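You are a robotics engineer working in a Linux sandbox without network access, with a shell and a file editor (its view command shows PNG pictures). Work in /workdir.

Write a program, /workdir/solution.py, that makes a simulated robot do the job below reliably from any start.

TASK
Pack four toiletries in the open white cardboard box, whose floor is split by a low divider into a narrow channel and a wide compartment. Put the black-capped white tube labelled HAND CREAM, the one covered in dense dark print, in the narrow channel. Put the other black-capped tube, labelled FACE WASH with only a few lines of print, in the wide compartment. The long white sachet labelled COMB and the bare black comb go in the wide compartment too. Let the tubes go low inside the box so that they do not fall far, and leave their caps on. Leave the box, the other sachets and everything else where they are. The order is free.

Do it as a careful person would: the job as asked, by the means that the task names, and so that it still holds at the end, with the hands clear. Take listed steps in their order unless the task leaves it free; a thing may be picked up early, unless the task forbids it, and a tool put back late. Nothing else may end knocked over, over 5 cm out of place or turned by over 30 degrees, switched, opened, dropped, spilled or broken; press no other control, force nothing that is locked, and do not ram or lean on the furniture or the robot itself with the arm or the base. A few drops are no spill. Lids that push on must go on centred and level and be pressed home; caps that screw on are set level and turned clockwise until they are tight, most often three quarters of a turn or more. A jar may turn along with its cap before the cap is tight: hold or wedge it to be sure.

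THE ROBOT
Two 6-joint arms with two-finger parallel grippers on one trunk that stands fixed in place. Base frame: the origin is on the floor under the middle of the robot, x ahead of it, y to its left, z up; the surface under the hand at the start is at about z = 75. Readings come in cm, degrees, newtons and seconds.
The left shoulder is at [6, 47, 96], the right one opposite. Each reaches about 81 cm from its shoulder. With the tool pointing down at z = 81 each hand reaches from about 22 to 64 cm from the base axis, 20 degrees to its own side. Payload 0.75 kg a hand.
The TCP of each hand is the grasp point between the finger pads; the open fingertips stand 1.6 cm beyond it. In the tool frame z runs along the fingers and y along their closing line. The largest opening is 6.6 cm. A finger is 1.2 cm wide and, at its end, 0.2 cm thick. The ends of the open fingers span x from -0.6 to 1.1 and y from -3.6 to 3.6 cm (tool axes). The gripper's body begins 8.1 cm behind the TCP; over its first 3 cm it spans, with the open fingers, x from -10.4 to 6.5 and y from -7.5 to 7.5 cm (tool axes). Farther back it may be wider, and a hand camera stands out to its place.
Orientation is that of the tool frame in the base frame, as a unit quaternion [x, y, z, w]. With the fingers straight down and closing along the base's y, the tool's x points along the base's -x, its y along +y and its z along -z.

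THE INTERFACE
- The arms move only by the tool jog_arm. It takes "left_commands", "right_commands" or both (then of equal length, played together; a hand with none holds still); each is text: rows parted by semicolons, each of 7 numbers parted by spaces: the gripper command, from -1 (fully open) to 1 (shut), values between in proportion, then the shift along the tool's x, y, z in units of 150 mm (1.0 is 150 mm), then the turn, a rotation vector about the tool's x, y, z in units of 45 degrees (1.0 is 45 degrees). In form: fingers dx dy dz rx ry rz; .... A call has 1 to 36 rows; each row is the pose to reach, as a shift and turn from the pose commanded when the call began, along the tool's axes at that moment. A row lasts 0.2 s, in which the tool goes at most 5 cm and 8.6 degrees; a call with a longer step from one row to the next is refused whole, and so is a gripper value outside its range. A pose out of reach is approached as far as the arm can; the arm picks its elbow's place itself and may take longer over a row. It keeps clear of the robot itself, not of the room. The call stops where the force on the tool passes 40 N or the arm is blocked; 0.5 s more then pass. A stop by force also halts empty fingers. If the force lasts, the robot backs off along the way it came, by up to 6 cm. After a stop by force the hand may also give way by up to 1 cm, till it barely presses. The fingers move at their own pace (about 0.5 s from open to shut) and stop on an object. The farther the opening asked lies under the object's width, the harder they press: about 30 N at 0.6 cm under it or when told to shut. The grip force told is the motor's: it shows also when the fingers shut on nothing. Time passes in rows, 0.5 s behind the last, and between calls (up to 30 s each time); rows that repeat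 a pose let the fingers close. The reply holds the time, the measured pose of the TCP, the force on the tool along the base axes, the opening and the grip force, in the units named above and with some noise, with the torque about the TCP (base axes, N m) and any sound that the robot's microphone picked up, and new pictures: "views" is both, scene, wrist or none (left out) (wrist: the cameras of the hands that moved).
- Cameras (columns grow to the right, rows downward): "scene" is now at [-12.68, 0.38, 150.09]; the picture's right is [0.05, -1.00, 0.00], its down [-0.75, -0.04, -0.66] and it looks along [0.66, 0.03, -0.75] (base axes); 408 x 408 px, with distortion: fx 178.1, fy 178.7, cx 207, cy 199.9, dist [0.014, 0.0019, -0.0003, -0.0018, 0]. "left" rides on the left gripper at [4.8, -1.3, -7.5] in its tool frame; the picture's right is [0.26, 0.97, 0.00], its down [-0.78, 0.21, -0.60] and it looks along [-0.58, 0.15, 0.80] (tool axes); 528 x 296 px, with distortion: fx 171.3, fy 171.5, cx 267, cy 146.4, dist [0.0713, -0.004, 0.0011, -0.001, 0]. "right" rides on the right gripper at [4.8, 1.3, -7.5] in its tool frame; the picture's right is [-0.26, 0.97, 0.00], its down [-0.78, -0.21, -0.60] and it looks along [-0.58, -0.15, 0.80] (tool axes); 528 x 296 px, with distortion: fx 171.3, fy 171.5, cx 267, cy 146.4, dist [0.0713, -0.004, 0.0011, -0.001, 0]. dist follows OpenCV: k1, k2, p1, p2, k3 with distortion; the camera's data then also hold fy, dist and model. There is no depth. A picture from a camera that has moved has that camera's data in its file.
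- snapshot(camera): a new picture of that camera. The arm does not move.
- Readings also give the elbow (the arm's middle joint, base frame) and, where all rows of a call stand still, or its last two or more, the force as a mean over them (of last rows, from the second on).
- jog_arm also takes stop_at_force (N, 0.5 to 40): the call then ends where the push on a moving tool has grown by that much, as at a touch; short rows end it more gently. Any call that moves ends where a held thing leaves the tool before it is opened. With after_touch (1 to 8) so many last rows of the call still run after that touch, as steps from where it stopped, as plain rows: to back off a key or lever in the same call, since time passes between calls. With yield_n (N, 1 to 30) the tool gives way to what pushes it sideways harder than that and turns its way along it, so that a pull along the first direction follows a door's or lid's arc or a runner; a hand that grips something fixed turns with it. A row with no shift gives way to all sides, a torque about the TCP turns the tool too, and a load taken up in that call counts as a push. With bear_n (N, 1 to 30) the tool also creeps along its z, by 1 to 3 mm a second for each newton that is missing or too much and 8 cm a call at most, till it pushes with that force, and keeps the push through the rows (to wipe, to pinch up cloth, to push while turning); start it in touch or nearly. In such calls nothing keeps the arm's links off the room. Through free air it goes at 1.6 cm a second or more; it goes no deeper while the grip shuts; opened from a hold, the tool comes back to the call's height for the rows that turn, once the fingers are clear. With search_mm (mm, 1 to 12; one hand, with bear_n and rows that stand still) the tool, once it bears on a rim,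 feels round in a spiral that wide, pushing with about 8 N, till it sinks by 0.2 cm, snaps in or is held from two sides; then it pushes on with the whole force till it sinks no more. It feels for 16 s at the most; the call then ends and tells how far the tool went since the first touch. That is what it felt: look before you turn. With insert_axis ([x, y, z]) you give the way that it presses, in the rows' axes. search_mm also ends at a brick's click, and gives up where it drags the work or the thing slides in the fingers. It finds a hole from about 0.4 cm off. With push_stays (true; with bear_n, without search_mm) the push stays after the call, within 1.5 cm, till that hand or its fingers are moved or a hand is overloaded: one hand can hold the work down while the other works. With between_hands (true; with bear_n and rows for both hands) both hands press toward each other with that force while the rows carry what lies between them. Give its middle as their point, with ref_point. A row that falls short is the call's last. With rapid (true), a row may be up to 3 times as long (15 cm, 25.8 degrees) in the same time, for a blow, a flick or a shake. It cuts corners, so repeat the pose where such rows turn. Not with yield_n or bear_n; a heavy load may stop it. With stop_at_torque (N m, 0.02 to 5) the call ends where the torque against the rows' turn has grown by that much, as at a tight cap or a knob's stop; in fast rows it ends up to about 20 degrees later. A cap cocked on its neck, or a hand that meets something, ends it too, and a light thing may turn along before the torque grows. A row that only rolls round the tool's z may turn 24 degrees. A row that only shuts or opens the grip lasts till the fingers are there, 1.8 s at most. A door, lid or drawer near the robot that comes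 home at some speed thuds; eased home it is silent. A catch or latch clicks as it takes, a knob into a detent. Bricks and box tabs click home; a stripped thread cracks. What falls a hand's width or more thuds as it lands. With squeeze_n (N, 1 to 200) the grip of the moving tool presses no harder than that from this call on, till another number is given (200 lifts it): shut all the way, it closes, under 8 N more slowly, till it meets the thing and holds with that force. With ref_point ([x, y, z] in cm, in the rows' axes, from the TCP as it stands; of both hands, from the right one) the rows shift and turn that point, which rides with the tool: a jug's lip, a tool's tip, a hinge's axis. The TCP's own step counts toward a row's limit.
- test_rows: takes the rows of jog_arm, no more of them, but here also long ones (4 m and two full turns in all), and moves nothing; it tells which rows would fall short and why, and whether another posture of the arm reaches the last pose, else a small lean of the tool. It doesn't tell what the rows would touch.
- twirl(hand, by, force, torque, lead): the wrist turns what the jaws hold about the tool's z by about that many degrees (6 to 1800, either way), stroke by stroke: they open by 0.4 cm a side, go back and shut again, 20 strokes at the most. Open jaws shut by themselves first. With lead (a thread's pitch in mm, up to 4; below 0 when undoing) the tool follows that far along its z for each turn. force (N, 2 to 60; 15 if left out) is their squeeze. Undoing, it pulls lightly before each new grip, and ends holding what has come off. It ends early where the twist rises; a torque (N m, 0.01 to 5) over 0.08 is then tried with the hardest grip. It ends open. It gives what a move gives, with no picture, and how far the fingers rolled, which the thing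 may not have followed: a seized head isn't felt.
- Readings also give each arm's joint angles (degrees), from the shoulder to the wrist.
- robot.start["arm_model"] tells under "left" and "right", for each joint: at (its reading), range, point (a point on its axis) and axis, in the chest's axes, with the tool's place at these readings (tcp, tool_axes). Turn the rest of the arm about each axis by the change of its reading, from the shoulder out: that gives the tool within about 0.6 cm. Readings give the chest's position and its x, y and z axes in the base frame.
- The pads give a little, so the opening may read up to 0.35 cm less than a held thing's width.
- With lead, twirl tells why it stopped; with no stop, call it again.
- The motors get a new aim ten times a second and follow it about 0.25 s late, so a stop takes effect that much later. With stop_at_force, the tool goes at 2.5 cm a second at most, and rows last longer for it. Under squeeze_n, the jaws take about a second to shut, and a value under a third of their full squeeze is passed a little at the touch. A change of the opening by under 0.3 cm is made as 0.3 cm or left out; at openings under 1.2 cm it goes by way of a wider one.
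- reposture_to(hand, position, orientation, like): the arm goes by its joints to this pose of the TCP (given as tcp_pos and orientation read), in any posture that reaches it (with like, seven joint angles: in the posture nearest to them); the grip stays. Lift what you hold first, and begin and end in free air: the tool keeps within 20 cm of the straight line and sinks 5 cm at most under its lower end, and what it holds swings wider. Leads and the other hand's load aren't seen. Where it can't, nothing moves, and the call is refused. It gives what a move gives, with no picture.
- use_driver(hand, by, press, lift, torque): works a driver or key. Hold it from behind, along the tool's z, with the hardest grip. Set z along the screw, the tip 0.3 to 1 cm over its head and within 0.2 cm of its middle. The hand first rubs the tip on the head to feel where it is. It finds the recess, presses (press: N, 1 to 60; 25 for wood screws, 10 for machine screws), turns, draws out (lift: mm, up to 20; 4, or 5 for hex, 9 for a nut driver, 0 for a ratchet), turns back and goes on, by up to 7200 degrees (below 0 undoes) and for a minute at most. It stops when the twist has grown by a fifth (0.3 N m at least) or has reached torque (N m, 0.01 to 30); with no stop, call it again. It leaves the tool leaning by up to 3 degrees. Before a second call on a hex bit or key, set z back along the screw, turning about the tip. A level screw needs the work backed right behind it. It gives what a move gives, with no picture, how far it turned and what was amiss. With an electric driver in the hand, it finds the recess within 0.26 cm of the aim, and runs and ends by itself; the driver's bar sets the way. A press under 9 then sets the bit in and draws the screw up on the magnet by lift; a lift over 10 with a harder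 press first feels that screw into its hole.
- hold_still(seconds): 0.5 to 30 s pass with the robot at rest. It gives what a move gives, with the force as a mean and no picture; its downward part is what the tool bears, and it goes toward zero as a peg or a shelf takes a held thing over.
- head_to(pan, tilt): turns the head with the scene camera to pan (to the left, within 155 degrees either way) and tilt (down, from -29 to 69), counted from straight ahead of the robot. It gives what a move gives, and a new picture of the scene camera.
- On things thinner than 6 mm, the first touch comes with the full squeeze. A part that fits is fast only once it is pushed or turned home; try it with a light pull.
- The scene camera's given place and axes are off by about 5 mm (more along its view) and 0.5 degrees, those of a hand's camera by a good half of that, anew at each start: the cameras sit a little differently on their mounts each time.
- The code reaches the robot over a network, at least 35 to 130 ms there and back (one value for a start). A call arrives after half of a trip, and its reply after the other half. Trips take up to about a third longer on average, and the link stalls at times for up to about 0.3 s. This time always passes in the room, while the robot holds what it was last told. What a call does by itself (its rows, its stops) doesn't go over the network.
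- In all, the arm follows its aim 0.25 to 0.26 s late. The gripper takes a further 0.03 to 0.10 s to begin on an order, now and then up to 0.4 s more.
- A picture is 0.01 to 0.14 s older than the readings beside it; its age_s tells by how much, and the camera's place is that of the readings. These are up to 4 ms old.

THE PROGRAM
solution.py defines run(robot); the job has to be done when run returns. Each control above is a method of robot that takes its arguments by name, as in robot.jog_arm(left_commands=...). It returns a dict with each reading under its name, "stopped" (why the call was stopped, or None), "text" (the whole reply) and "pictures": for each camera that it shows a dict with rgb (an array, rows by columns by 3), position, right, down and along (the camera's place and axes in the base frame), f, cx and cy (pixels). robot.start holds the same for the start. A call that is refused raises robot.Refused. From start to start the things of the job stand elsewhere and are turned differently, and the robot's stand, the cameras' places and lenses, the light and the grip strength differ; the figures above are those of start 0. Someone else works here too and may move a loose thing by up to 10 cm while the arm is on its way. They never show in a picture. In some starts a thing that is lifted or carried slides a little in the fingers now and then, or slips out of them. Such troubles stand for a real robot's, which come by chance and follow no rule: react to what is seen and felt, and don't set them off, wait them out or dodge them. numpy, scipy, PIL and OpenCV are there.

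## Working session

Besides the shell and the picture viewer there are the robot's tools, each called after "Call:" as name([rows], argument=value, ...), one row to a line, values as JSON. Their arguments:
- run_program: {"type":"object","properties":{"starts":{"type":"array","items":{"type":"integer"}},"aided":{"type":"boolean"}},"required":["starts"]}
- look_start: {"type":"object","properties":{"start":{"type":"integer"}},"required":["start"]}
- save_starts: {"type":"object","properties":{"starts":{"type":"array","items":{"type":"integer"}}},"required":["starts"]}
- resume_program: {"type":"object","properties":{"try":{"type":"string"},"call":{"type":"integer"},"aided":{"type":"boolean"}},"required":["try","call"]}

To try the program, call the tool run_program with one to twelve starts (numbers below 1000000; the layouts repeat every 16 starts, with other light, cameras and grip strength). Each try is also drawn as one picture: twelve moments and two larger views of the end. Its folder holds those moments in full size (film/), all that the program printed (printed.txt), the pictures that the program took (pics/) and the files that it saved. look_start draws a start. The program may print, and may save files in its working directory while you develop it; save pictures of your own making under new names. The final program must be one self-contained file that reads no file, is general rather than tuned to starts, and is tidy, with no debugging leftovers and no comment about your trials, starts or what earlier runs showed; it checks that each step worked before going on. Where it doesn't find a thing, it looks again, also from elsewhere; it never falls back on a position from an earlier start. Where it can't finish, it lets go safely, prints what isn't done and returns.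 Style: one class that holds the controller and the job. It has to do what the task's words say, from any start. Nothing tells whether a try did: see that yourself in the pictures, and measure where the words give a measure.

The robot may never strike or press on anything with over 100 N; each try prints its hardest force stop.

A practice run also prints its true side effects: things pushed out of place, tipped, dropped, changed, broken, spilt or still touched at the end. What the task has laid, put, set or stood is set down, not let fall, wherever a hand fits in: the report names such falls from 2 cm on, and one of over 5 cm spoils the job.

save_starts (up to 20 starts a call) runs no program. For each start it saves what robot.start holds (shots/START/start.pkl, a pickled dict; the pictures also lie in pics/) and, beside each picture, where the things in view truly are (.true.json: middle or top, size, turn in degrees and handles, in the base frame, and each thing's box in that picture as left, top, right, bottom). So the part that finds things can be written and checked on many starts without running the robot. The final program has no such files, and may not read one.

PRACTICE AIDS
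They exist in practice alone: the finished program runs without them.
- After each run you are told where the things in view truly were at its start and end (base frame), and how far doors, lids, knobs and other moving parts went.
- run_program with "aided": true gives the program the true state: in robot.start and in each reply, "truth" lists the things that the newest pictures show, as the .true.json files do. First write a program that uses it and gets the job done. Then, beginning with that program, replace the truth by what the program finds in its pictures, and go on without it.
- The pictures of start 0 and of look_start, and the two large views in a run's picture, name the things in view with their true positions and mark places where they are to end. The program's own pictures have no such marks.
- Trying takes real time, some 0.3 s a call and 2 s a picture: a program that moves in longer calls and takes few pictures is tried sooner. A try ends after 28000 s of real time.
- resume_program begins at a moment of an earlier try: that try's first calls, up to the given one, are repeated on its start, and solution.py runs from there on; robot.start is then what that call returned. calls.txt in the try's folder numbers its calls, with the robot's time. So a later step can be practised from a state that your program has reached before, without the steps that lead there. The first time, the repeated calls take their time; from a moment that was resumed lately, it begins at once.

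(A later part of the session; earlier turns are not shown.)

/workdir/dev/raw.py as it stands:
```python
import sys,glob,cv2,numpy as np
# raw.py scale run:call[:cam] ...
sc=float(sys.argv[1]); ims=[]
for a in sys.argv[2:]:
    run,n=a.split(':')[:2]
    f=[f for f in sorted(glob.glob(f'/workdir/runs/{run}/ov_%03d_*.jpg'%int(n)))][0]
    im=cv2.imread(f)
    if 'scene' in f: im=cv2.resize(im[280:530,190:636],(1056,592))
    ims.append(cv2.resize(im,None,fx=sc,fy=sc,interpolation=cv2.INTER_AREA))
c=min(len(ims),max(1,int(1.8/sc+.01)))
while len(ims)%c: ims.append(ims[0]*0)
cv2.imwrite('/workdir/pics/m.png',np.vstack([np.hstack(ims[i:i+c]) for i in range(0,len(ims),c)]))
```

```bash
cd /workdir && grep -v settle runs/028_start71/notes.txt | sed -n '/FAULT drop/,$p' | grep -v "fit left box\|fit right box\|fit scene box" | cut -c1-170 | grep -i "comb\|unseen" | tail -50
```

```text
FAULT drop comb at 77 [49.4 -7.2 96.8]
Setback: the comb slipped out.
sightings scene comb [[0.73, 67.0, 49.25, 210.0], [0.35, 39.4, 6.05, 0.0], [0.31, 19.9, 46.85, 265.0]]
  [85] fit left comb sup 0.00 n 124 at [67.44 51.32 75.2 ] -148.2 moved 2.21 1.9 err [19.44 58.62 -8.6 ] tilt 68 
  [85] fit left comb sup 0.00 n 124 at [67.49 50.63 75.2 ] -145.3 moved 1.54 4.8 err [19.49 57.93 -8.6 ] tilt 68 
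  [85] fit left comb sup 0.00 n 124 at [67.49 51.93 75.2 ] 31.0 moved 2.85 1.1 err [19.49 59.23 -8.6 ] tilt 68 
  [85] fit left comb sup 0.00 n 124 at [67.   51.14 75.2 ] 39.2 moved 2.01 9.4 err [19.   58.44 -8.6 ] tilt 68 
sightings left comb [[0.35, 35.5, 12.61, 325.0], [0.3, 47.8, 3.31, 140.0], [0.29, 41.8, 8.41, 335.0]]
sightings left comb [[0.8, 3.6, -11.2, 180.0], [0.76, -0.6, -10.6, 180.0], [0.72, -5.1, -10.6, 180.0]]
sightings left comb [[0.78, 1.8, -9.7, 0.0], [0.75, -0.9, -9.1, 180.0], [0.61, 3.0, -15.1, 180.0]]
  [89] fit left comb sup 0.00 n 124 at [59.28 -7.2  75.58] 178.2 moved 0.49 2.1 err [11.28  0.1  -8.22] tilt 68 
  [89] fit left comb sup 0.00 n 124 at [58.11 -7.28 75.57] 177.6 moved 1.08 0.6 err [10.11  0.02 -8.23] tilt 68 
  [89] fit left comb sup 0.00 n 124 at [58.11 -7.28 75.57] -2.4 moved 1.07 0.6 err [10.11  0.02 -8.23] tilt 68 
  [89] fit left comb sup 0.00 n 124 at [58.6  -7.14 75.53] -4.2 moved 0.53 2.4 err [10.6   0.16 -8.27] tilt 68 
  [91] fit left comb sup 0.00 n 121 at [56.71 -5.94 77.41] -1.9 moved 1.00 1.9 err [ 8.71  1.36 -6.39] tilt 68 
  [91] fit left comb sup 0.00 n 118 at [57.24 -5.9  77.27] -4.6 moved 0.72 2.2 err [ 9.24  1.4  -6.53] tilt 68 
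  [91] fit left comb sup 0.00 n 118 at [57.56 -5.94 77.26] 177.2 moved 0.79 2.6 err [ 9.56  1.36 -6.54] tilt 68 
  [91] fit left comb sup 0.00 n 119 at [57.67 -5.92 77.01] 175.1 moved 0.79 16.1 err [ 9.67  1.38 -6.79] tilt 68 
sightings left comb [[0.27, 45.4, 5.99, 150.0], [0.27, 41.8, 8.09, 150.0], [0.27, 36.1, 11.39, 330.0]]
sightings left comb [[0.88, 3.9, -11.2, 0.0], [0.82, -0.9, -10.9, 180.0], [0.57, 10.5, -3.4, 280.0]]
sightings left comb [[0.84, 1.8, -9.7, 0.0], [0.82, -3.3, -9.4, 180.0], [0.63, 10.2, -7.6, 280.0]]
  [95] fit left comb sup 0.00 n 124 at [59.55 -7.35 75.59] -2.9 moved 0.55 0.5 err [11.55 -0.05 -8.21] tilt 68 
  [95] fit left comb sup 0.00 n 124 at [59.54 -7.24 75.56] -4.0 moved 0.44 1.6 err [11.54  0.06 -8.24] tilt 68 
  [95] fit left comb sup 0.00 n 124 at [59.58 -7.23 75.57] 178.1 moved 0.45 1.9 err [11.58  0.07 -8.23] tilt 68 
  [95] fit left comb sup 0.00 n 124 at [59.57 -7.35 75.59] 177.1 moved 0.56 0.5 err [11.57 -0.05 -8.21] tilt 68 
  [97] fit left comb sup 0.00 n 124 at [56.87 -6.01 77.32] -2.6 moved 0.95 1.3 err [ 8.87  1.29 -6.48] tilt 68 
  [97] fit left comb sup 0.00 n 123 at [56.32 -5.92 77.19] -5.6 moved 1.29 3.7 err [ 8.32  1.38 -6.61] tilt 68 
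  [97] fit left comb sup 0.00 n 123 at [56.72 -5.95 77.19] 175.8 moved 0.99 4.6 err [ 8.72  1.35 -6.61] tilt 68 
  [97] fit left comb sup 0.55 n 123 at [57.46 -5.79 77.24] 179.7 moved 0.56 4.2 err [ 9.46  1.51 -6.56] tilt 68 
comb right 74.35 [ 1.  22.7  1. ] [  0.9  -1.6 182.5   1.4 -28.4   0.1]
Setback: no hand gets at the comb.
sightings scene comb [[0.72, 67.0, 49.22, 210.0], [0.35, 40.0, 6.02, 0.0], [0.32, 39.7, 10.82, 0.0]]
  [101] fit left comb sup 0.00 n 124 at [67.09 51.44 75.2 ] -152.6 moved 2.32 2.6 err [19.09 58.74 -8.6 ] tilt 68 
  [101] fit left comb sup 0.00 n 124 at [67.06 51.17 75.2 ] -154.4 moved 2.03 4.4 err [19.06 58.47 -8.6 ] tilt 68 
  [101] fit left comb sup 0.00 n 124 at [66.99 51.05 75.2 ] 27.6 moved 1.91 2.4 err [18.99 58.35 -8.6 ] tilt 68 
  [101] fit left comb sup 0.00 n 124 at [65.47 50.37 75.2 ] 26.4 moved 1.99 3.6 err [17.47 57.67 -8.6 ] tilt 68 
sightings left comb [[0.2, 43.6, -0.84, 260.0], [0.17, 43.9, -7.44, 85.0], [0.1, 51.7, -8.04, 185.0]]
sightings left comb [[0.82, 4.2, -10.9, 180.0], [0.7, 2.7, 3.8, 180.0], [0.65, -0.6, 3.8, 180.0]]
sightings left comb [[0.77, 1.2, -9.4, 180.0], [0.63, 3.6, -15.1, 180.0], [0.61, 3.0, 3.8, 0.0]]
  [105] fit left comb sup 0.00 n 124 at [59.47 -7.11 75.6 ] 178.1 moved 0.65 2.0 err [11.47  0.19 -8.2 ] tilt 68 
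  [105] fit left comb sup 0.00 n 124 at [59.49 -7.24 75.63] 177.2 moved 0.80 0.7 err [11.49  0.06 -8.17] tilt 68 
  [105] fit left comb sup 0.00 n 124 at [59.49 -7.24 75.63] -2.8 moved 0.80 0.7 err [11.49  0.06 -8.17] tilt 68 
  [105] fit left comb sup 0.00 n 124 at [59.52 -7.13 75.6 ] -4.0 moved 0.66 1.8 err [11.52  0.17 -8.2 ] tilt 68 
  [107] fit left comb sup 0.58 n 124 at [56.47 -4.97 77.18] 176.2 moved 0.22 1.9 err [ 8.47  2.33 -6.62] tilt 68 
  [107] fit left comb sup 0.44 n 124 at [57.01 -5.44 77.18] 174.7 moved 0.68 9.5 err [ 9.01  1.86 -6.62] tilt 68 
  [107] fit left comb sup 0.00 n 124 at [57.47 -5.76 76.78] -5.4 moved 1.27 19.2 err [ 9.47  1.54 -7.02] tilt 68 
  [107] fit left comb sup 0.60 n 124 at [56.48 -5.05 77.14] -3.5 moved 0.26 3.8 err [ 8.48  2.25 -6.66] tilt 68 
  [134] fit left comb sup 0.74 n 109 at [56.58 -5.05 77.15] -3.9 moved 0.20 1.2 err [ 8.58  2.25 -6.65] tilt 68 
unseen []
```

```bash
cd /workdir && grep -v settle runs/028_start62/notes.txt | sed -n '/FAULT drop/,$p' | grep -v "fit left box\|fit right box\|fit scene box\|^sightings" | cut -c1-140 | awk '!(/sup 0.[0-3]/ && /err \[ *-?[0-9]*[2-9]\./)' | head -120
```

```text
FAULT drop hand cream at 22 [59.8 26.1 97.5]
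Setback: the hand cream slipped out.
  [34] fit left hand cream sup 0.00 n 99 at [67.86  0.76 76.2 ] -7.6 moved 0.00 0.0 err [ 10.26 -24.74  -0.1 ] tilt 86 
  [34] fit left hand cream sup 0.00 n 99 at [67.86  0.76 76.2 ] 172.4 moved 0.00 0.0 err [ 10.26 -24.74  -0.1 ] tilt 86 
  [44] fit left hand cream sup 0.00 n 93 at [55.64 21.16 77.92] -0.1 moved 1.51 2.6 err [-1.96 -4.34  1.62] tilt 86 
  [44] fit left hand cream sup 0.00 n 99 at [57.73 21.01 77.93] 174.6 moved 0.71 2.8 err [ 0.13 -4.49  1.63] tilt 86 
  [46] fit left hand cream sup 0.47 n 99 at [66.51 20.59 77.91] 174.6 moved 0.50 3.0 err [ 8.91 -4.91  1.61] tilt 86 
  [50] fit left hand cream sup 0.53 n 99 at [53.6  21.23 77.92] -0.1 moved 1.48 2.8 err [-4.   -4.27  1.62] tilt 86 
hand cream left 3.66 [ 3.4 -3.4  0. ] [ -2.2  10.1   0.6 -21.8  20.    0. ]
relay left left 2.5730298614527243 0.9403530760624036 [ 3.4 -4.4  0. ] [27.63993923 14.78669921] -73.07402105448362
  [52] fit left hand cream sup 0.48 n 65 at [53.43 21.17 77.87] 1.1 moved 0.24 1.3 err [-4.17 -4.33  1.57] tilt 86 
Setback: the hand cream is not where it was.
  [62] fit left hand cream sup 0.00 n 99 at [67.64 20.68 77.91] -0.7 moved 0.11 3.0 err [10.04 -4.82  1.61] tilt 86 
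  [62] fit left hand cream sup 0.00 n 99 at [67.62 21.05 77.94] -177.8 moved 0.42 4.8 err [10.02 -4.45  1.64] tilt 86 
  [72] fit left hand cream sup 0.00 n 99 at [58.7  21.12 77.95] 175.0 moved 0.98 2.7 err [ 1.1  -4.38  1.65] tilt 86 
  [74] fit left hand cream sup 0.00 n 99 at [57.36 20.74 76.2 ] -1.8 moved 0.23 1.1 err [-0.24 -4.76 -0.1 ] tilt 86 
  [74] fit left hand cream sup 0.00 n 99 at [57.13 20.74 76.19] 175.8 moved 0.06 1.6 err [-0.47 -4.76 -0.11] tilt 86 
  [80] fit left hand cream sup 0.00 n 99 at [56.13  3.16 77.98] 0.8 moved 3.63 10.7 err [ -1.47 -22.34   1.68] tilt 86 
  [84] fit left hand cream sup 0.00 n 99 at [17.37 29.27 75.9 ] -82.0 moved 1.11 3.1 err [-40.23   3.77  -0.4 ] tilt 86 
  [88] fit left hand cream sup 0.00 n 99 at [68.82  1.5  76.2 ] -7.8 moved 0.00 0.0 err [ 11.22 -24.    -0.1 ] tilt 86 
  [88] fit left hand cream sup 0.00 n 99 at [68.82  1.5  76.2 ] 172.2 moved 0.00 0.0 err [ 11.22 -24.    -0.1 ] tilt 86 
Setback: the hand cream is nowhere to be seen.
  [102] fit left hand cream sup 0.48 n 87 at [54.22 21.27 77.95] -0.1 moved 2.06 2.6 err [-3.38 -4.23  1.65] tilt 86 
  [102] fit left hand cream sup 0.00 n 99 at [56.73 21.12 77.99] 174.3 moved 0.56 3.1 err [-0.87 -4.38  1.69] tilt 86 
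  [106] fit left hand cream sup 0.00 n 99 at [58.66 21.02 77.96] 174.8 moved 0.99 2.7 err [ 1.06 -4.48  1.66] tilt 86 
  [108] fit left hand cream sup 0.00 n 99 at [58.01 20.87 76.2 ] -2.7 moved 0.00 0.0 err [ 0.41 -4.63 -0.1 ] tilt 86 
  [108] fit left hand cream sup 0.00 n 99 at [58.01 20.87 76.2 ] 177.3 moved 0.00 0.0 err [ 0.41 -4.63 -0.1 ] tilt 86 
  [112] fit left hand cream sup 0.40 n 99 at [52.73 21.35 77.96] -0.2 moved 1.45 2.5 err [-4.87 -4.15  1.66] tilt 86 
  [112] fit left hand cream sup 0.00 n 99 at [55.77 21.09 77.9 ] 175.6 moved 1.72 2.5 err [-1.83 -4.41  1.6 ] tilt 86 
  [118] fit left hand cream sup 0.00 n 99 at [16.88 29.24 75.9 ] -91.2 moved 1.85 1.2 err [-40.72   3.74  -0.4 ] tilt 86 
  [120] fit left hand cream sup 0.00 n 99 at [69.42 18.67 76.31] 52.0 moved 1.06 0.5 err [11.82 -6.83  0.01] tilt 86 
Setback: the hand cream is nowhere to be seen.
  [128] fit left sachet sup 0.93 n 138 at [37.24  7.85 75.45] 89.5 moved 0.51 0.7 err [ 0.24 -0.15 -0.05] tilt 0 
sachet left 0.5 [ 0.2 26.   1. ] [  0.8   0.2 179.9   0.3   0.    0.1]
  [130] fit left sachet sup 0.84 n 83 at [37.26  7.89 75.45] 89.3 moved 0.08 0.2 err [ 0.26 -0.11 -0.05] tilt 0 
  [132] fit left sachet sup 0.83 n 77 at [37.29  8.02 75.45] 89.3 moved 0.15 0.1 err [ 0.29  0.02 -0.05] tilt 0 
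down [ 0.04 -0.21  0.27 -0.31 -0.36  0.26]
gap 0.18 5.44 [ 0.25 -0.25  0.26 -0.64 -1.02  0.25]
sachet cost 0.35 [  0.9   0.2 180.    0.9  -0.    0. ]
FAULT drop sachet at 139 [ 39.7   9.6 100. ]
Setback: the sachet slipped out.
  [147] fit left sachet sup 0.61 n 138 at [39.52  8.99 75.44] -86.0 moved 0.62 1.2 err [ 0.12 -0.41  0.04] tilt None 
sachet left 0.53 [ 0.  26.4  0. ] [ 0.5  0.2  0.   0.2 -0.3  0.1]
  [149] fit left sachet sup 0.50 n 84 at [39.47  9.   75.44] -85.1 moved 0.07 1.0 err [ 0.07 -0.4   0.04] tilt None 
  [151] fit left sachet sup 0.40 n 77 at [39.48  8.98 75.44] -85.1 moved 0.03 0.0 err [ 0.08 -0.42  0.04] tilt None 
Setback: the sachet is not where it was.
  [155] fit left sachet sup 0.63 n 138 at [39.55  8.97 75.44] -85.9 moved 0.57 1.0 err [ 0.15 -0.43  0.04] tilt None 
sachet left 0.54 [ 0.3 26.6  0. ] [ 0.4  0.2 -0.1 -0.7 -0.2  0. ]
  [157] fit left sachet sup 0.49 n 82 at [39.43  8.95 75.44] -85.0 moved 0.14 1.0 err [ 0.03 -0.45  0.04] tilt None 
  [159] fit left sachet sup 0.35 n 68 at [39.45  8.96 75.43] -85.2 moved 0.02 0.2 err [ 0.05 -0.44  0.03] tilt None 
Setback: the sachet is not where it was.
  [163] fit left sachet sup 0.58 n 138 at [39.56  8.93 75.44] -86.1 moved 0.44 1.2 err [ 0.16 -0.47  0.04] tilt None 
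  [165] fit left sachet sup 0.58 n 138 at [39.57  9.08 75.44] -86.3 moved 3.60 3.6 err [ 0.17 -0.32  0.04] tilt None 
  [169] fit left sachet sup 0.59 n 138 at [39.51  8.97 75.44] -86.7 moved 0.27 1.7 err [ 0.11 -0.43  0.04] tilt None 
  [171] fit left sachet sup 0.66 n 138 at [39.56  9.01 75.44] -86.2 moved 3.51 3.8 err [ 0.16 -0.39  0.04] tilt None 
sachet left 0.53 [-0.2 27.1  0. ] [ 0.8  0.2 -0.  -0.   0.   0.1]
  [173] fit left sachet sup 0.56 n 83 at [39.46  8.97 75.44] -85.2 moved 0.12 1.0 err [ 0.06 -0.43  0.04] tilt None 
  [175] fit left sachet sup 0.35 n 77 at [39.5   8.94 75.44] -85.2 moved 0.05 0.1 err [ 0.1  -0.46  0.04] tilt None 
Setback: the sachet is not where it was.
  [177] fit left comb sup 0.43 n 124 at [ 47.05 -14.22  75.2 ] -99.7 moved 0.86 0.4 err [-0.15 -0.02 -0.  ] tilt 0 
  [177] fit left comb sup 0.54 n 124 at [ 47.37 -14.26  75.2 ] -102.0 moved 0.83 2.0 err [ 0.17 -0.06 -0.  ] tilt 0 
  [177] fit left comb sup 0.85 n 124 at [ 47.35 -14.17  75.21] 78.1 moved 0.93 1.9 err [0.15 0.03 0.01] tilt 0 
  [177] fit left comb sup 0.72 n 124 at [ 47.27 -14.17  75.2 ] 76.8 moved 0.90 3.3 err [0.07 0.03 0.  ] tilt 0 
comb right 51.71 [-7.4 15.3  1. ] [ -3.1  -8.8 192.   45.  -20.7   2. ]
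relay right left 0.6591455037941053 0.034115642973267045 [ 0.9 -1.3  0. ] [27.12835765  6.48636325] -87.21528697121882
  [184] fit right comb sup 0.94 n 89 at [ 47.88 -14.13  75.21] 78.0 moved 0.43 0.4 err [0.68 0.07 0.01] tilt 0 
  [186] fit right comb sup 0.91 n 89 at [ 47.95 -14.05  75.22] 77.9 moved 0.17 0.2 err [0.75 0.15 0.02] tilt 0 
down [ 0.07 -0.05  0.19  0.39 -0.47 -0.21]
gap 2.51 2.5 [-0.2   0.16  0.17  0.68 -0.09  0.03]
  [190] fit right comb sup 0.93 n 61 at [ 47.7  -13.9   75.34] 77.8 moved 0.07 0.3 err [0.8  0.1  0.14] tilt 0 hand [ 0.   0.   0.  -0.1  0.
  [192] fit right comb sup 0.97 n 59 at [ 47.73 -14.18  81.12] 78.2 moved 0.10 1.1 err [0.73 0.22 0.22] tilt 0 hand [-0.1  0.  -0.  -0.3  1.
  [200] fit left comb sup 0.97 n 68 at [26.67  6.25 75.2 ] -87.5 moved 0.54 0.3 err [ 0.47 -0.15  0.  ] tilt 0 
  [202] fit left comb sup 0.98 n 82 at [26.69  6.28 75.21] -87.5 moved 0.10 0.1 err [ 0.49 -0.12  0.01] tilt 0 
down [ 0.06 -0.05  0.13  0.25 -0.42 -0.12]
gap 2.5 2.5 [-0.15 -0.35  0.15  0.31 -0.45  0.06]
  [206] fit left comb sup 0.95 n 58 at [26.52  6.03 75.3 ] -87.2 moved 0.12 0.2 err [ 0.42 -0.27  0.1 ] tilt 0 hand [ 0.1 -0.   0.  -0.  -0.
  [208] fit left comb sup 0.96 n 57 at [26.62  6.44 80.62] -87.4 moved 0.10 1.0 err [ 0.52 -0.06  0.12] tilt 0 hand [ 0.1  0.  -0.  -0.2 -0.
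comb cost 0.4 [ 0.6  1.3  0.  -0.   1.8  0. ]
  [210] fit left comb sup 0.95 n 56 at [60.47 17.55 92.46] -2.1 moved 0.11 0.7 err [0.27 0.15 0.26] tilt 1 hand [ 0.  -0.  -0.1 -0.7  0.2 -0
comb cost 0.45 [ 0.6  0.9  0.2 -0.   0.9  0. ]
  [213] fit left comb sup 0.96 n 56 at [61.87 16.02 82.42] -2.4 moved 0.06 0.4 err [0.37 0.12 0.22] tilt 1 hand [ 0.  -0.  -0.   0.2  0.3  0
comb cost 0.48 [ 0.6  0.9  0.2 -0.3  0.7  0. ]
down [ 0.15 -0.12  0.32 -0.22 -0.66 -0.25]
  [218] fit left comb sup 0.97 n 70 at [62.58 15.84 75.61] -3.0 moved 0.31 1.1 err [0.48 0.04 0.01] tilt 0 
  [220] fit left face wash sup 0.83 n 99 at [42.46 19.05 75.9 ] 177.2 moved 0.41 0.8 err [ 0.46 -0.05  0.  ] tilt 86 
  [220] fit left face wash sup 0.00 n 90 at [41.86 19.11 75.91] -7.7 moved 0.35 5.6 err [-0.14  0.01  0.01] tilt 86 
face wash left 0.13 [-1.3 32.7  1. ] [ -0.2  -2.4 138.8  -2.9   0.1   0. ]
  [222] fit left face wash sup 0.65 n 52 at [42.44 19.2  75.9 ] 177.6 moved 0.19 0.4 err [0.44 0.1  0.  ] tilt 86 
  [224] fit left face wash sup 0.71 n 69 at [42.44 19.18 75.91] 177.5 moved 0.14 0.1 err [0.44 0.08 0.01] tilt 86 
down [-0.09  0.16  0.11 -0.01  0.73 -0.05]
gap 2.53 2.8715070212930653 [0.17 0.36 0.13 0.11 0.58 0.33]
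  [228] fit left face wash sup 0.39 n 55 at [42.49 19.68 75.95] 175.0 moved 0.22 3.0 err [0.29 0.28 0.05] tilt 86 hand [0.2 0.1 0.  0.9 0.  
face wash cost -0.14 [ -0.5  -2.4 139.9  -2.9   0.    0. ]
face wash cost -0.15 [ -0.5  -2.3 139.9  -2.9   0.    0. ]
face wash cost -0.14 [ -0.5  -2.4 140.1  -2.9   0.    0. ]
down [ 0.08  0.01  0.31 -0.08 -0.28  0.16]
  [240] fit left face wash sup 0.92 n 59 at [61.01 12.67 76.5 ] 134.4 moved 0.15 3.5 err [0.11 0.37 0.2 ] tilt 86 
  [242] fit left comb sup 0.94 n 94 at [62.58 15.81 75.61] -3.1 moved 0.08 0.7 err [0.48 0.11 0.01] tilt 0 
  [242] fit left face wash sup 0.93 n 99 at [61.18 12.55 76.48] 134.3 moved 0.27 2.0 err [0.28 0.25 0.18] tilt 86 
unseen []
  [248] fit left hand cream sup 0.50 n 89 at [54.28 21.61 77.91] 0.2 moved 2.09 2.7 err [-3.22 -3.99  1.61] tilt 86 
  [248] fit left hand cream sup 0.00 n 99 at [56.55 22.02 77.95] -178.0 moved 0.41 4.8 err [-0.95 -3.58  1.65] tilt 86 
hand cream left 3.18 [ 3.4 -1.1  0. ] [ -2.2  10.1  -0.4 -21.9  20.2   0. ]
  [250] fit left hand cream sup 0.48 n 66 at [54.35 21.53 77.95] 1.3 moved 0.14 1.5 err [-3.15 -4.07  1.65] tilt 86 
Setback: the hand cream is not where it was.
  [260] fit left hand cream sup 0.00 n 99 at [53.48  3.73 77.94] -7.7 moved 0.32 1.5  
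  [260] fit left hand cream sup 0.00 n 92 at [53.95  3.71 77.93] -180.0 moved 0.14 8.8  
  [270] fit left hand cream sup 0.54 n 88 at [54.4  21.69 77.93] -0.1 moved 1.70 2.3 err [-3.1  -3.91  1.63] tilt 86 
  [270] fit left hand cream sup 0.00 n 99 at [56.63 22.08 77.95] -178.0 moved 0.65 5.1 err [-0.87 -3.52  1.65] tilt 86 
hand cream left 3.04 [ 3.4 -0.4  0. ] [ -2.2  10.1   1.  -22.   20.2   0. ]
Setback: the hand cream is not where it was.
  [278] fit left hand cream sup 0.00 n 99 at [56.84 28.71 76.2 ] -0.7 moved 1.68 1.8 err [-0.66  3.11 -0.1 ] tilt 86 
  [280] fit left hand cream sup 0.00 n 99 at [54.82  3.65 77.99] -8.1 moved 1.04 2.3  
  [280] fit left hand cream sup 0.00 n 92 at [55.43  3.67 77.92] 178.9 moved 1.60 7.2  
  [284] fit left hand cream sup 0.00 n 99 at [53.43  3.69 77.94] -7.5 moved 1.61 1.6  
  [284] fit left hand cream sup 0.00 n 99 at [55.55  3.61 77.95] -179.7 moved 0.50 9.0  
  [286] fit left hand cream sup 0.00 n 99 at [67.58 21.57 77.96] -177.1 moved 0.81 1.1 err [10.08 -4.03  1.66] tilt 86 
  [286] fit left hand cream sup 0.00 n 99 at [67.75 21.12 77.99] -0.0 moved 0.90 3.4 err [10.25 -4.48  1.69] tilt 86 
  [290] fit left hand cream sup 0.00 n 99 at [58.44 21.49 77.97] 175.1 moved 1.17 2.6 err [ 0.94 -4.11  1.67] tilt 86 
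  [292] fit left hand cream sup 0.00 n 99 at [57.59 21.32 76.2 ] -2.5 moved 0.00 0.0 err [ 0.09 -4.28 -0.1 ] tilt 86 
```

```bash
cd /workdir && grep -h "fit.*sachet" runs/028_start74/notes.txt runs/028_start73/notes.txt runs/028_start70/notes.txt| cut -c1-110; python3 dev/raw.py 0.8 028_start62:147 028_start62:151 028_start72:82 028_start72:88
```

```text
  [34] fit left sachet sup 0.91 n 138 at [32.28 -7.12 75.45] 89.5 moved 0.55 0.7 err [ 0.28 -0.12 -0.05] tilt 
  [41] fit right sachet sup 0.86 n 76 at [32.22 -6.8  75.45] 89.3 moved 0.49 0.2 err [ 0.22  0.2  -0.05] tilt 
  [43] fit right sachet sup 0.85 n 73 at [32.2  -6.62 75.45] 89.4 moved 0.19 0.1 err [ 0.2   0.38 -0.05] tilt 
  [58] fit right sachet sup 0.67 n 138 at [ 38.74 -13.18  75.45] -61.3 moved 0.23 1.3 err [ 0.14 -0.18 -0.15] 
  [60] fit right sachet sup 0.66 n 76 at [ 38.77 -13.05  75.45] -62.5 moved 0.19 1.3 err [ 0.17 -0.05 -0.15] t
  [62] fit right sachet sup 0.65 n 80 at [ 38.66 -13.25  75.44] -61.8 moved 0.25 0.8 err [ 0.06 -0.25 -0.16] t
  [77] fit right sachet sup 0.64 n 76 at [58.3  -5.48 75.55] 0.1 moved 1.67 4.5 err [ 0.2  -0.18 -0.25] tilt N
  [130] fit right sachet sup 0.88 n 92 at [58.18 -5.48 75.55] 0.8 moved 0.06 0.7 err [ 0.18 -0.18 -0.15] tilt 
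  [52] fit left sachet sup 0.75 n 138 at [31.24 -7.24 75.44] 89.2 moved 0.63 0.9 err [-0.76 -0.24 -0.06] tilt 
  [59] fit right sachet sup 0.81 n 78 at [31.68 -6.97 75.45] 90.1 moved 0.42 0.7 err [-0.32  0.03 -0.05] tilt 
  [61] fit right sachet sup 0.77 n 74 at [31.69 -6.78 75.45] 89.7 moved 0.22 0.5 err [-0.31  0.22 -0.05] tilt 
  [82] fit right sachet sup 0.73 n 82 at [56.69 -6.63 75.98] 175.7 moved 1.11 7.7 err [-0.21 -0.13  0.18] tilt
  [129] fit left sachet sup 0.43 n 83 at [56.62 -6.43 75.96] 176.8 moved 0.30 1.1 err [-0.28 -0.03  0.16] tilt
  [129] fit left sachet sup 0.84 n 79 at [56.26 -6.9  76.03] 178.2 moved 0.64 9.1 err [-0.64 -0.5   0.23] tilt
  [55] fit right sachet sup 0.86 n 138 at [ 32.26 -12.38  75.44] 89.7 moved 0.47 0.9 err [ 0.26 -0.38 -0.06] t
  [57] fit right sachet sup 0.90 n 81 at [ 32.3  -12.07  75.44] 88.9 moved 0.43 0.8 err [ 0.3  -0.07 -0.06] ti
  [59] fit right sachet sup 0.86 n 71 at [ 32.38 -11.9   75.44] 89.0 moved 0.19 0.1 err [ 0.38  0.1  -0.06] ti
  [76] fit right sachet sup 0.76 n 94 at [ 56.3  -13.1   75.92] 173.6 moved 1.58 7.2 err [ 1.1  -0.8  -0.08] t
  [132] fit right sachet sup 0.60 n 123 at [ 55.94 -13.    76.01] 171.9 moved 0.61 1.6 err [ 0.74 -0.8   0.01]
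```

View /workdir/pics/m.png

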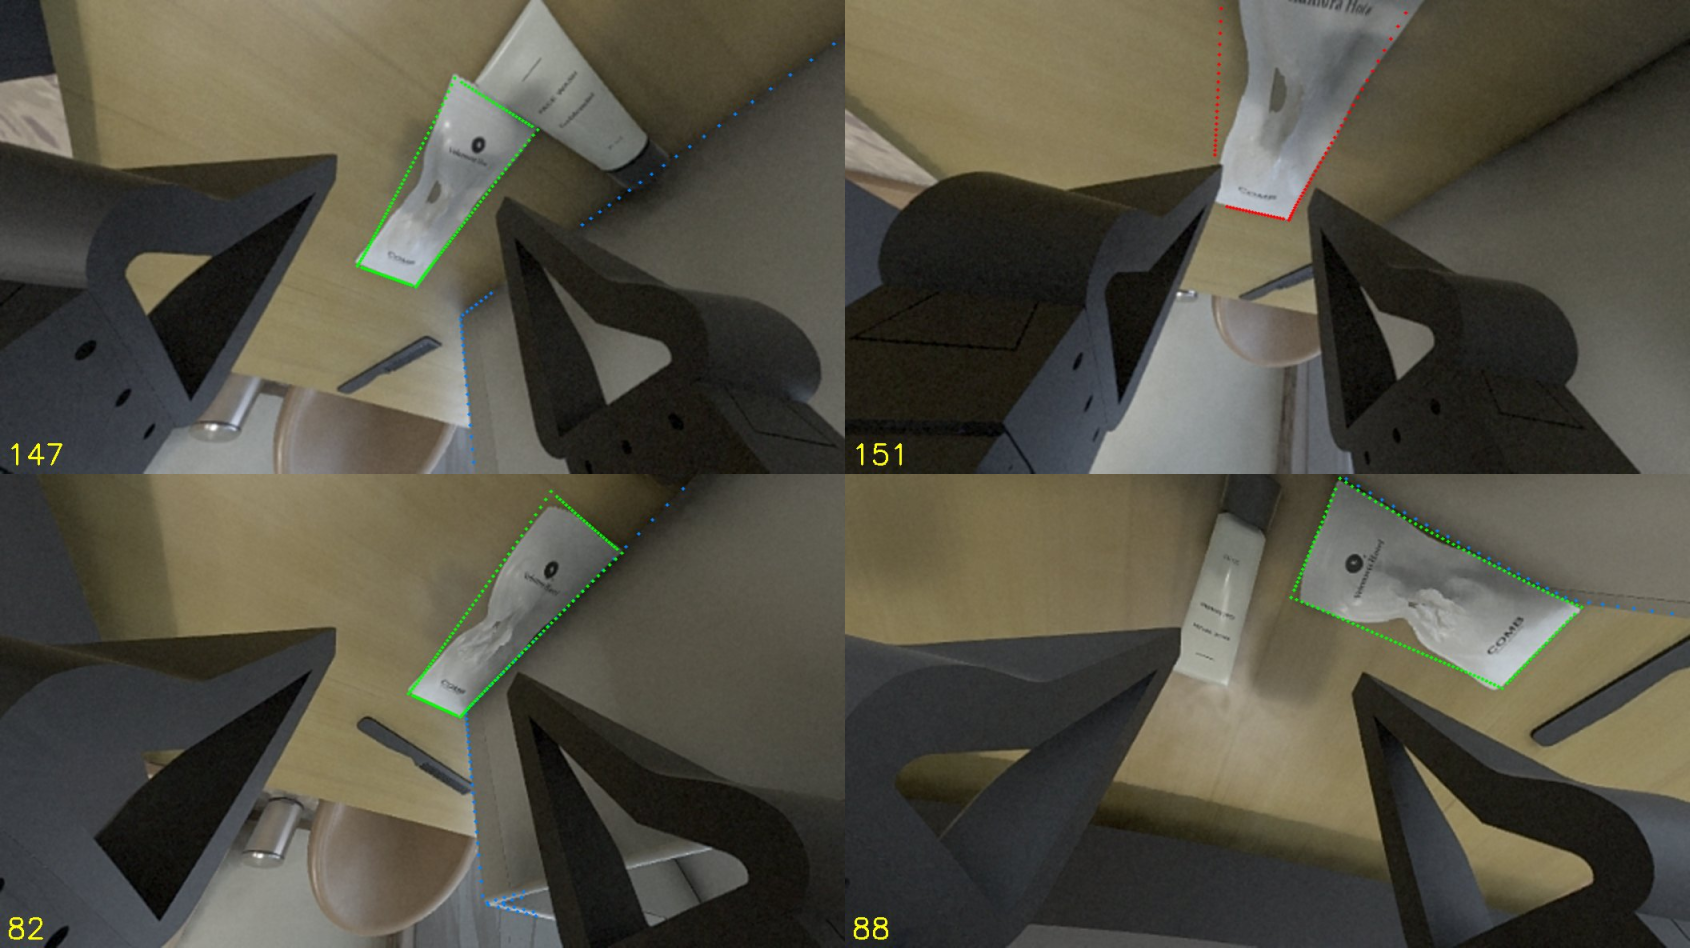

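```bash
cd /workdir && cat dev/replay.py; grep "^sightings\|^Setback\|fit left hand cream sup 0.[4-9]" runs/028_start62/notes.txt | grep -v scene | sed -n '1,24p' | cut -c1-130; grep "fit left hand cream sup 0.[6-9]" runs/028_start62/notes.txt | cut -c1-130
```

```text
# replay a logged run through the solution.py that made it, collecting every fit
import sys,glob,pickle,os,cv2,numpy as np,importlib.util
run=os.path.abspath(sys.argv[1]); src=os.path.abspath(sys.argv[2])
spec=importlib.util.spec_from_file_location('S',src); S=importlib.util.module_from_spec(spec); spec.loader.exec_module(S)
L=pickle.load(open(f'{run}/log.pkl','rb'))['log']
files=sorted(f for f in glob.glob(run+'/pics/*.png') if not os.path.basename(f).startswith('000'))
class End(BaseException): pass
class R:
    class Refused(Exception): pass
    def __init__(s): s.start=L[0][2]; s.i=0; s.f=iter(files)
    def __getattr__(s,name):
        def call(**k):
            s.i+=1
            if s.i>=len(L) or L[s.i][0]!=name or set(L[s.i][1])!=set(k): raise End
            r=dict(L[s.i][2]); r['pictures']={c:{**p,'rgb':cv2.imread(next(s.f))[:,:,::-1].copy()} for c,p in r.get('pictures',{}).items()}
            return r
        return call
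F=[]; fit=S.Packer.fit
def myfit(s,camera,name):
    sup,x,cov=fit(s,camera,name)
    if camera!='scene' and name!='box' and sup>.4:
        W=s.where(name,x); T=[t for t in s.now.get('truth',[]) if t['name'].replace(' tube','').replace('comb sachet','sachet') in ([name] if S.KIND[name]!='tube' else ['hand cream','face wash'])]
        F.append(dict(run=run[-12:],n=s.n(),name=name,sup=sup,pic=s.pictures[camera],eye=s.eye(camera,x),W=W,box=s.where('box',x),cover=s.cover(camera,name).astype(np.uint8),truth=T,held=name in s.holder,over=name in s.overturned))
    return sup,x,cov
S.Packer.fit=myfit
os.makedirs('/tmp/rp',exist_ok=True); os.chdir('/tmp/rp'); r=R(); S._print=lambda *a:None
try: S.run(r)
except End: pass
print(run[-12:],r.i,len(L)-1,len(F)); pickle.dump(F,open('/tmp/rp/%s.pkl'%os.path.basename(run),'wb'))
  [9] fit left hand cream sup 0.74 n 97 at [42.19 18.81 75.9 ] 178.0 moved 0.59 2.1 err [ 10.19 -11.19  -0.  ] tilt 86 
  [13] fit left hand cream sup 0.96 n 55 at [32.21 29.74 75.89] -0.1 moved 0.22 0.1 err [ 0.21 -0.26 -0.01] tilt 86 
  [15] fit left hand cream sup 0.96 n 57 at [32.22 29.76 75.89] -0.1 moved 0.04 0.1 err [ 0.22 -0.24 -0.01] tilt 86 
Setback: the hand cream slipped out.
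sightings left hand cream [[0.7, 42.4, 18.58, 180.0], [0.4, 70.6, 43.78, 140.0], [0.32, 66.7, 43.48, 325.0]]
sightings left hand cream [[0.7, 7.2, -13.6, 355.0], [0.61, -1.2, 5.6, 0.0], [0.49, 7.2, 5.9, 180.0]]
sightings left hand cream [[0.73, 5.4, -11.8, 355.0], [0.64, -1.8, 6.2, 0.0], [0.53, 4.8, 6.2, 180.0]]
sightings left hand cream [[0.3, 43.0, -1.17, 15.0], [0.21, 49.0, -1.77, 160.0], [0.17, 46.3, 12.03, 80.0]]
sightings left hand cream [[0.67, 4.5, -13.3, 355.0], [0.6, 8.1, 13.7, 355.0], [0.59, 0.6, 6.2, 180.0]]
sightings left hand cream [[0.73, 3.0, -12.1, 355.0], [0.65, -0.6, 6.2, 180.0], [0.65, -5.4, 6.2, 0.0]]
sightings left hand cream [[0.4, 72.1, 40.84, 120.0], [0.29, 67.0, 43.24, 325.0], [0.19, 67.6, 49.24, 265.0]]
sightings left hand cream [[0.56, -4.5, 5.9, 0.0], [0.55, -4.2, 10.1, 0.0], [0.54, 7.2, 5.9, 180.0]]
sightings left hand cream [[0.64, -4.5, 6.2, 0.0], [0.6, 5.4, 6.2, 180.0], [0.49, -6.9, -12.1, 310.0]]
  [46] fit left hand cream sup 0.47 n 99 at [66.51 20.59 77.91] 174.6 moved 0.50 3.0 err [ 8.91 -4.91  1.61] tilt 86 
sightings left hand cream [[0.89, 42.1, 18.94, 180.0], [0.45, 36.7, 10.54, 85.0], [0.39, 43.6, -24.26, 105.0]]
sightings left hand cream [[0.53, -6.3, 5.6, 0.0], [0.51, 6.9, 5.9, 0.0], [0.51, 5.7, 11.3, 25.0]]
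sightings left hand cream [[0.56, -6.6, 6.2, 0.0], [0.56, -7.2, -11.8, 355.0], [0.54, 6.0, -11.5, 190.0]]
  [50] fit left hand cream sup 0.53 n 99 at [53.6  21.23 77.92] -0.1 moved 1.48 2.8 err [-4.   -4.27  1.62] tilt 86 
  [52] fit left hand cream sup 0.48 n 65 at [53.43 21.17 77.87] 1.1 moved 0.24 1.3 err [-4.17 -4.33  1.57] tilt 86 
Setback: the hand cream is not where it was.
sightings left hand cream [[0.58, 42.1, 19.03, 175.0], [0.49, 34.6, -25.37, 0.0], [0.37, 38.8, -24.47, 195.0]]
sightings left hand cream [[0.6, 3.3, -13.6, 185.0], [0.6, -6.3, 13.1, 180.0], [0.58, 6.9, 5.6, 0.0]]
sightings left hand cream [[0.61, -6.3, -11.8, 355.0], [0.61, 6.0, 6.2, 0.0], [0.6, 2.1, -11.8, 185.0]]
sightings left hand cream [[0.52, 36.1, 10.74, 80.0], [0.41, 41.8, 18.54, 5.0], [0.36, 32.8, 17.04, 315.0]]
  [9] fit left hand cream sup 0.74 n 97 at [42.19 18.81 75.9 ] 178.0 moved 0.59 2.1 err [ 10.19 -11.19  -0.  ] tilt 86 
  [13] fit left hand cream sup 0.96 n 55 at [32.21 29.74 75.89] -0.1 moved 0.22 0.1 err [ 0.21 -0.26 -0.01] tilt 86 
  [15] fit left hand cream sup 0.96 n 57 at [32.22 29.76 75.89] -0.1 moved 0.04 0.1 err [ 0.22 -0.24 -0.01] tilt 86 
  [386] fit left hand cream sup 0.67 n 99 at [66.8   1.68 76.38] 172.9 moved 1.51 1.2 err [  9.3  -23.92   0.08] tilt 86 
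  [438] fit left hand cream sup 0.67 n 99 at [58.   25.45 76.07] -3.5 moved 0.30 2.9 err [ 0.5  -0.15 -0.23] tilt 86 
  [469] fit left hand cream sup 0.72 n 97 at [58.13 25.4  76.07] -4.8 moved 0.09 1.3 err [ 0.63 -0.2  -0.23] tilt 86 
```

```bash
cd /workdir && ls /tmp/rp/*.pkl | wc -l; sed -i 's/def myfit(s,camera,name):/def myfit(s,camera,name,**kw):/; s/sup,x,cov=fit(s,camera,name)/sup,x,cov=fit(s,camera,name,**kw)/' dev/replay.py && cp runs/028_start62/solution.py /tmp/sol028.py && (ls -d runs/028_start{58,59,68,69,70,73,74} | OMP_NUM_THREADS=1 timeout 570 xargs -P2 -I{} python3 dev/replay.py {} /tmp/sol028.py)
```

```text
7
/028_start58 3 118 0
/028_start59 3 139 0
/028_start68 3 167 0
/028_start69 3 150 0
/028_start70 3 133 0
/028_start73 3 130 0
/028_start74 3 131 0
```

```bash
cd /workdir && sed -i 's/def myfit(s,camera,name,\*\*kw):/def myfit(s,camera,name,*a,**kw):/; s/fit(s,camera,name,\*\*kw)/fit(s,camera,name,*a,**kw)/' dev/replay.py && (ls -d runs/028_start{58,59,68,69,70,73,74} | OMP_NUM_THREADS=1 timeout 570 xargs -P2 -I{} python3 dev/replay.py {} /tmp/sol028.py); ls /tmp/rp/*.pkl
```

```text
/028_start59 139 139 34
/028_start58 118 118 34
/028_start68 167 167 42
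/028_start69 150 150 37
/028_start70 133 133 36
/028_start73 130 130 32
/028_start74 131 131 36
/tmp/rp/024_start58.pkl
/tmp/rp/024_start59.pkl
/tmp/rp/024_start60.pkl
/tmp/rp/024_start61.pkl
/tmp/rp/024_start62.pkl
/tmp/rp/024_start67.pkl
/tmp/rp/028_start58.pkl
/tmp/rp/028_start59.pkl
/tmp/rp/028_start68.pkl
/tmp/rp/028_start69.pkl
/tmp/rp/028_start70.pkl
/tmp/rp/028_start73.pkl
/tmp/rp/028_start74.pkl
/tmp/rp/log.pkl
```

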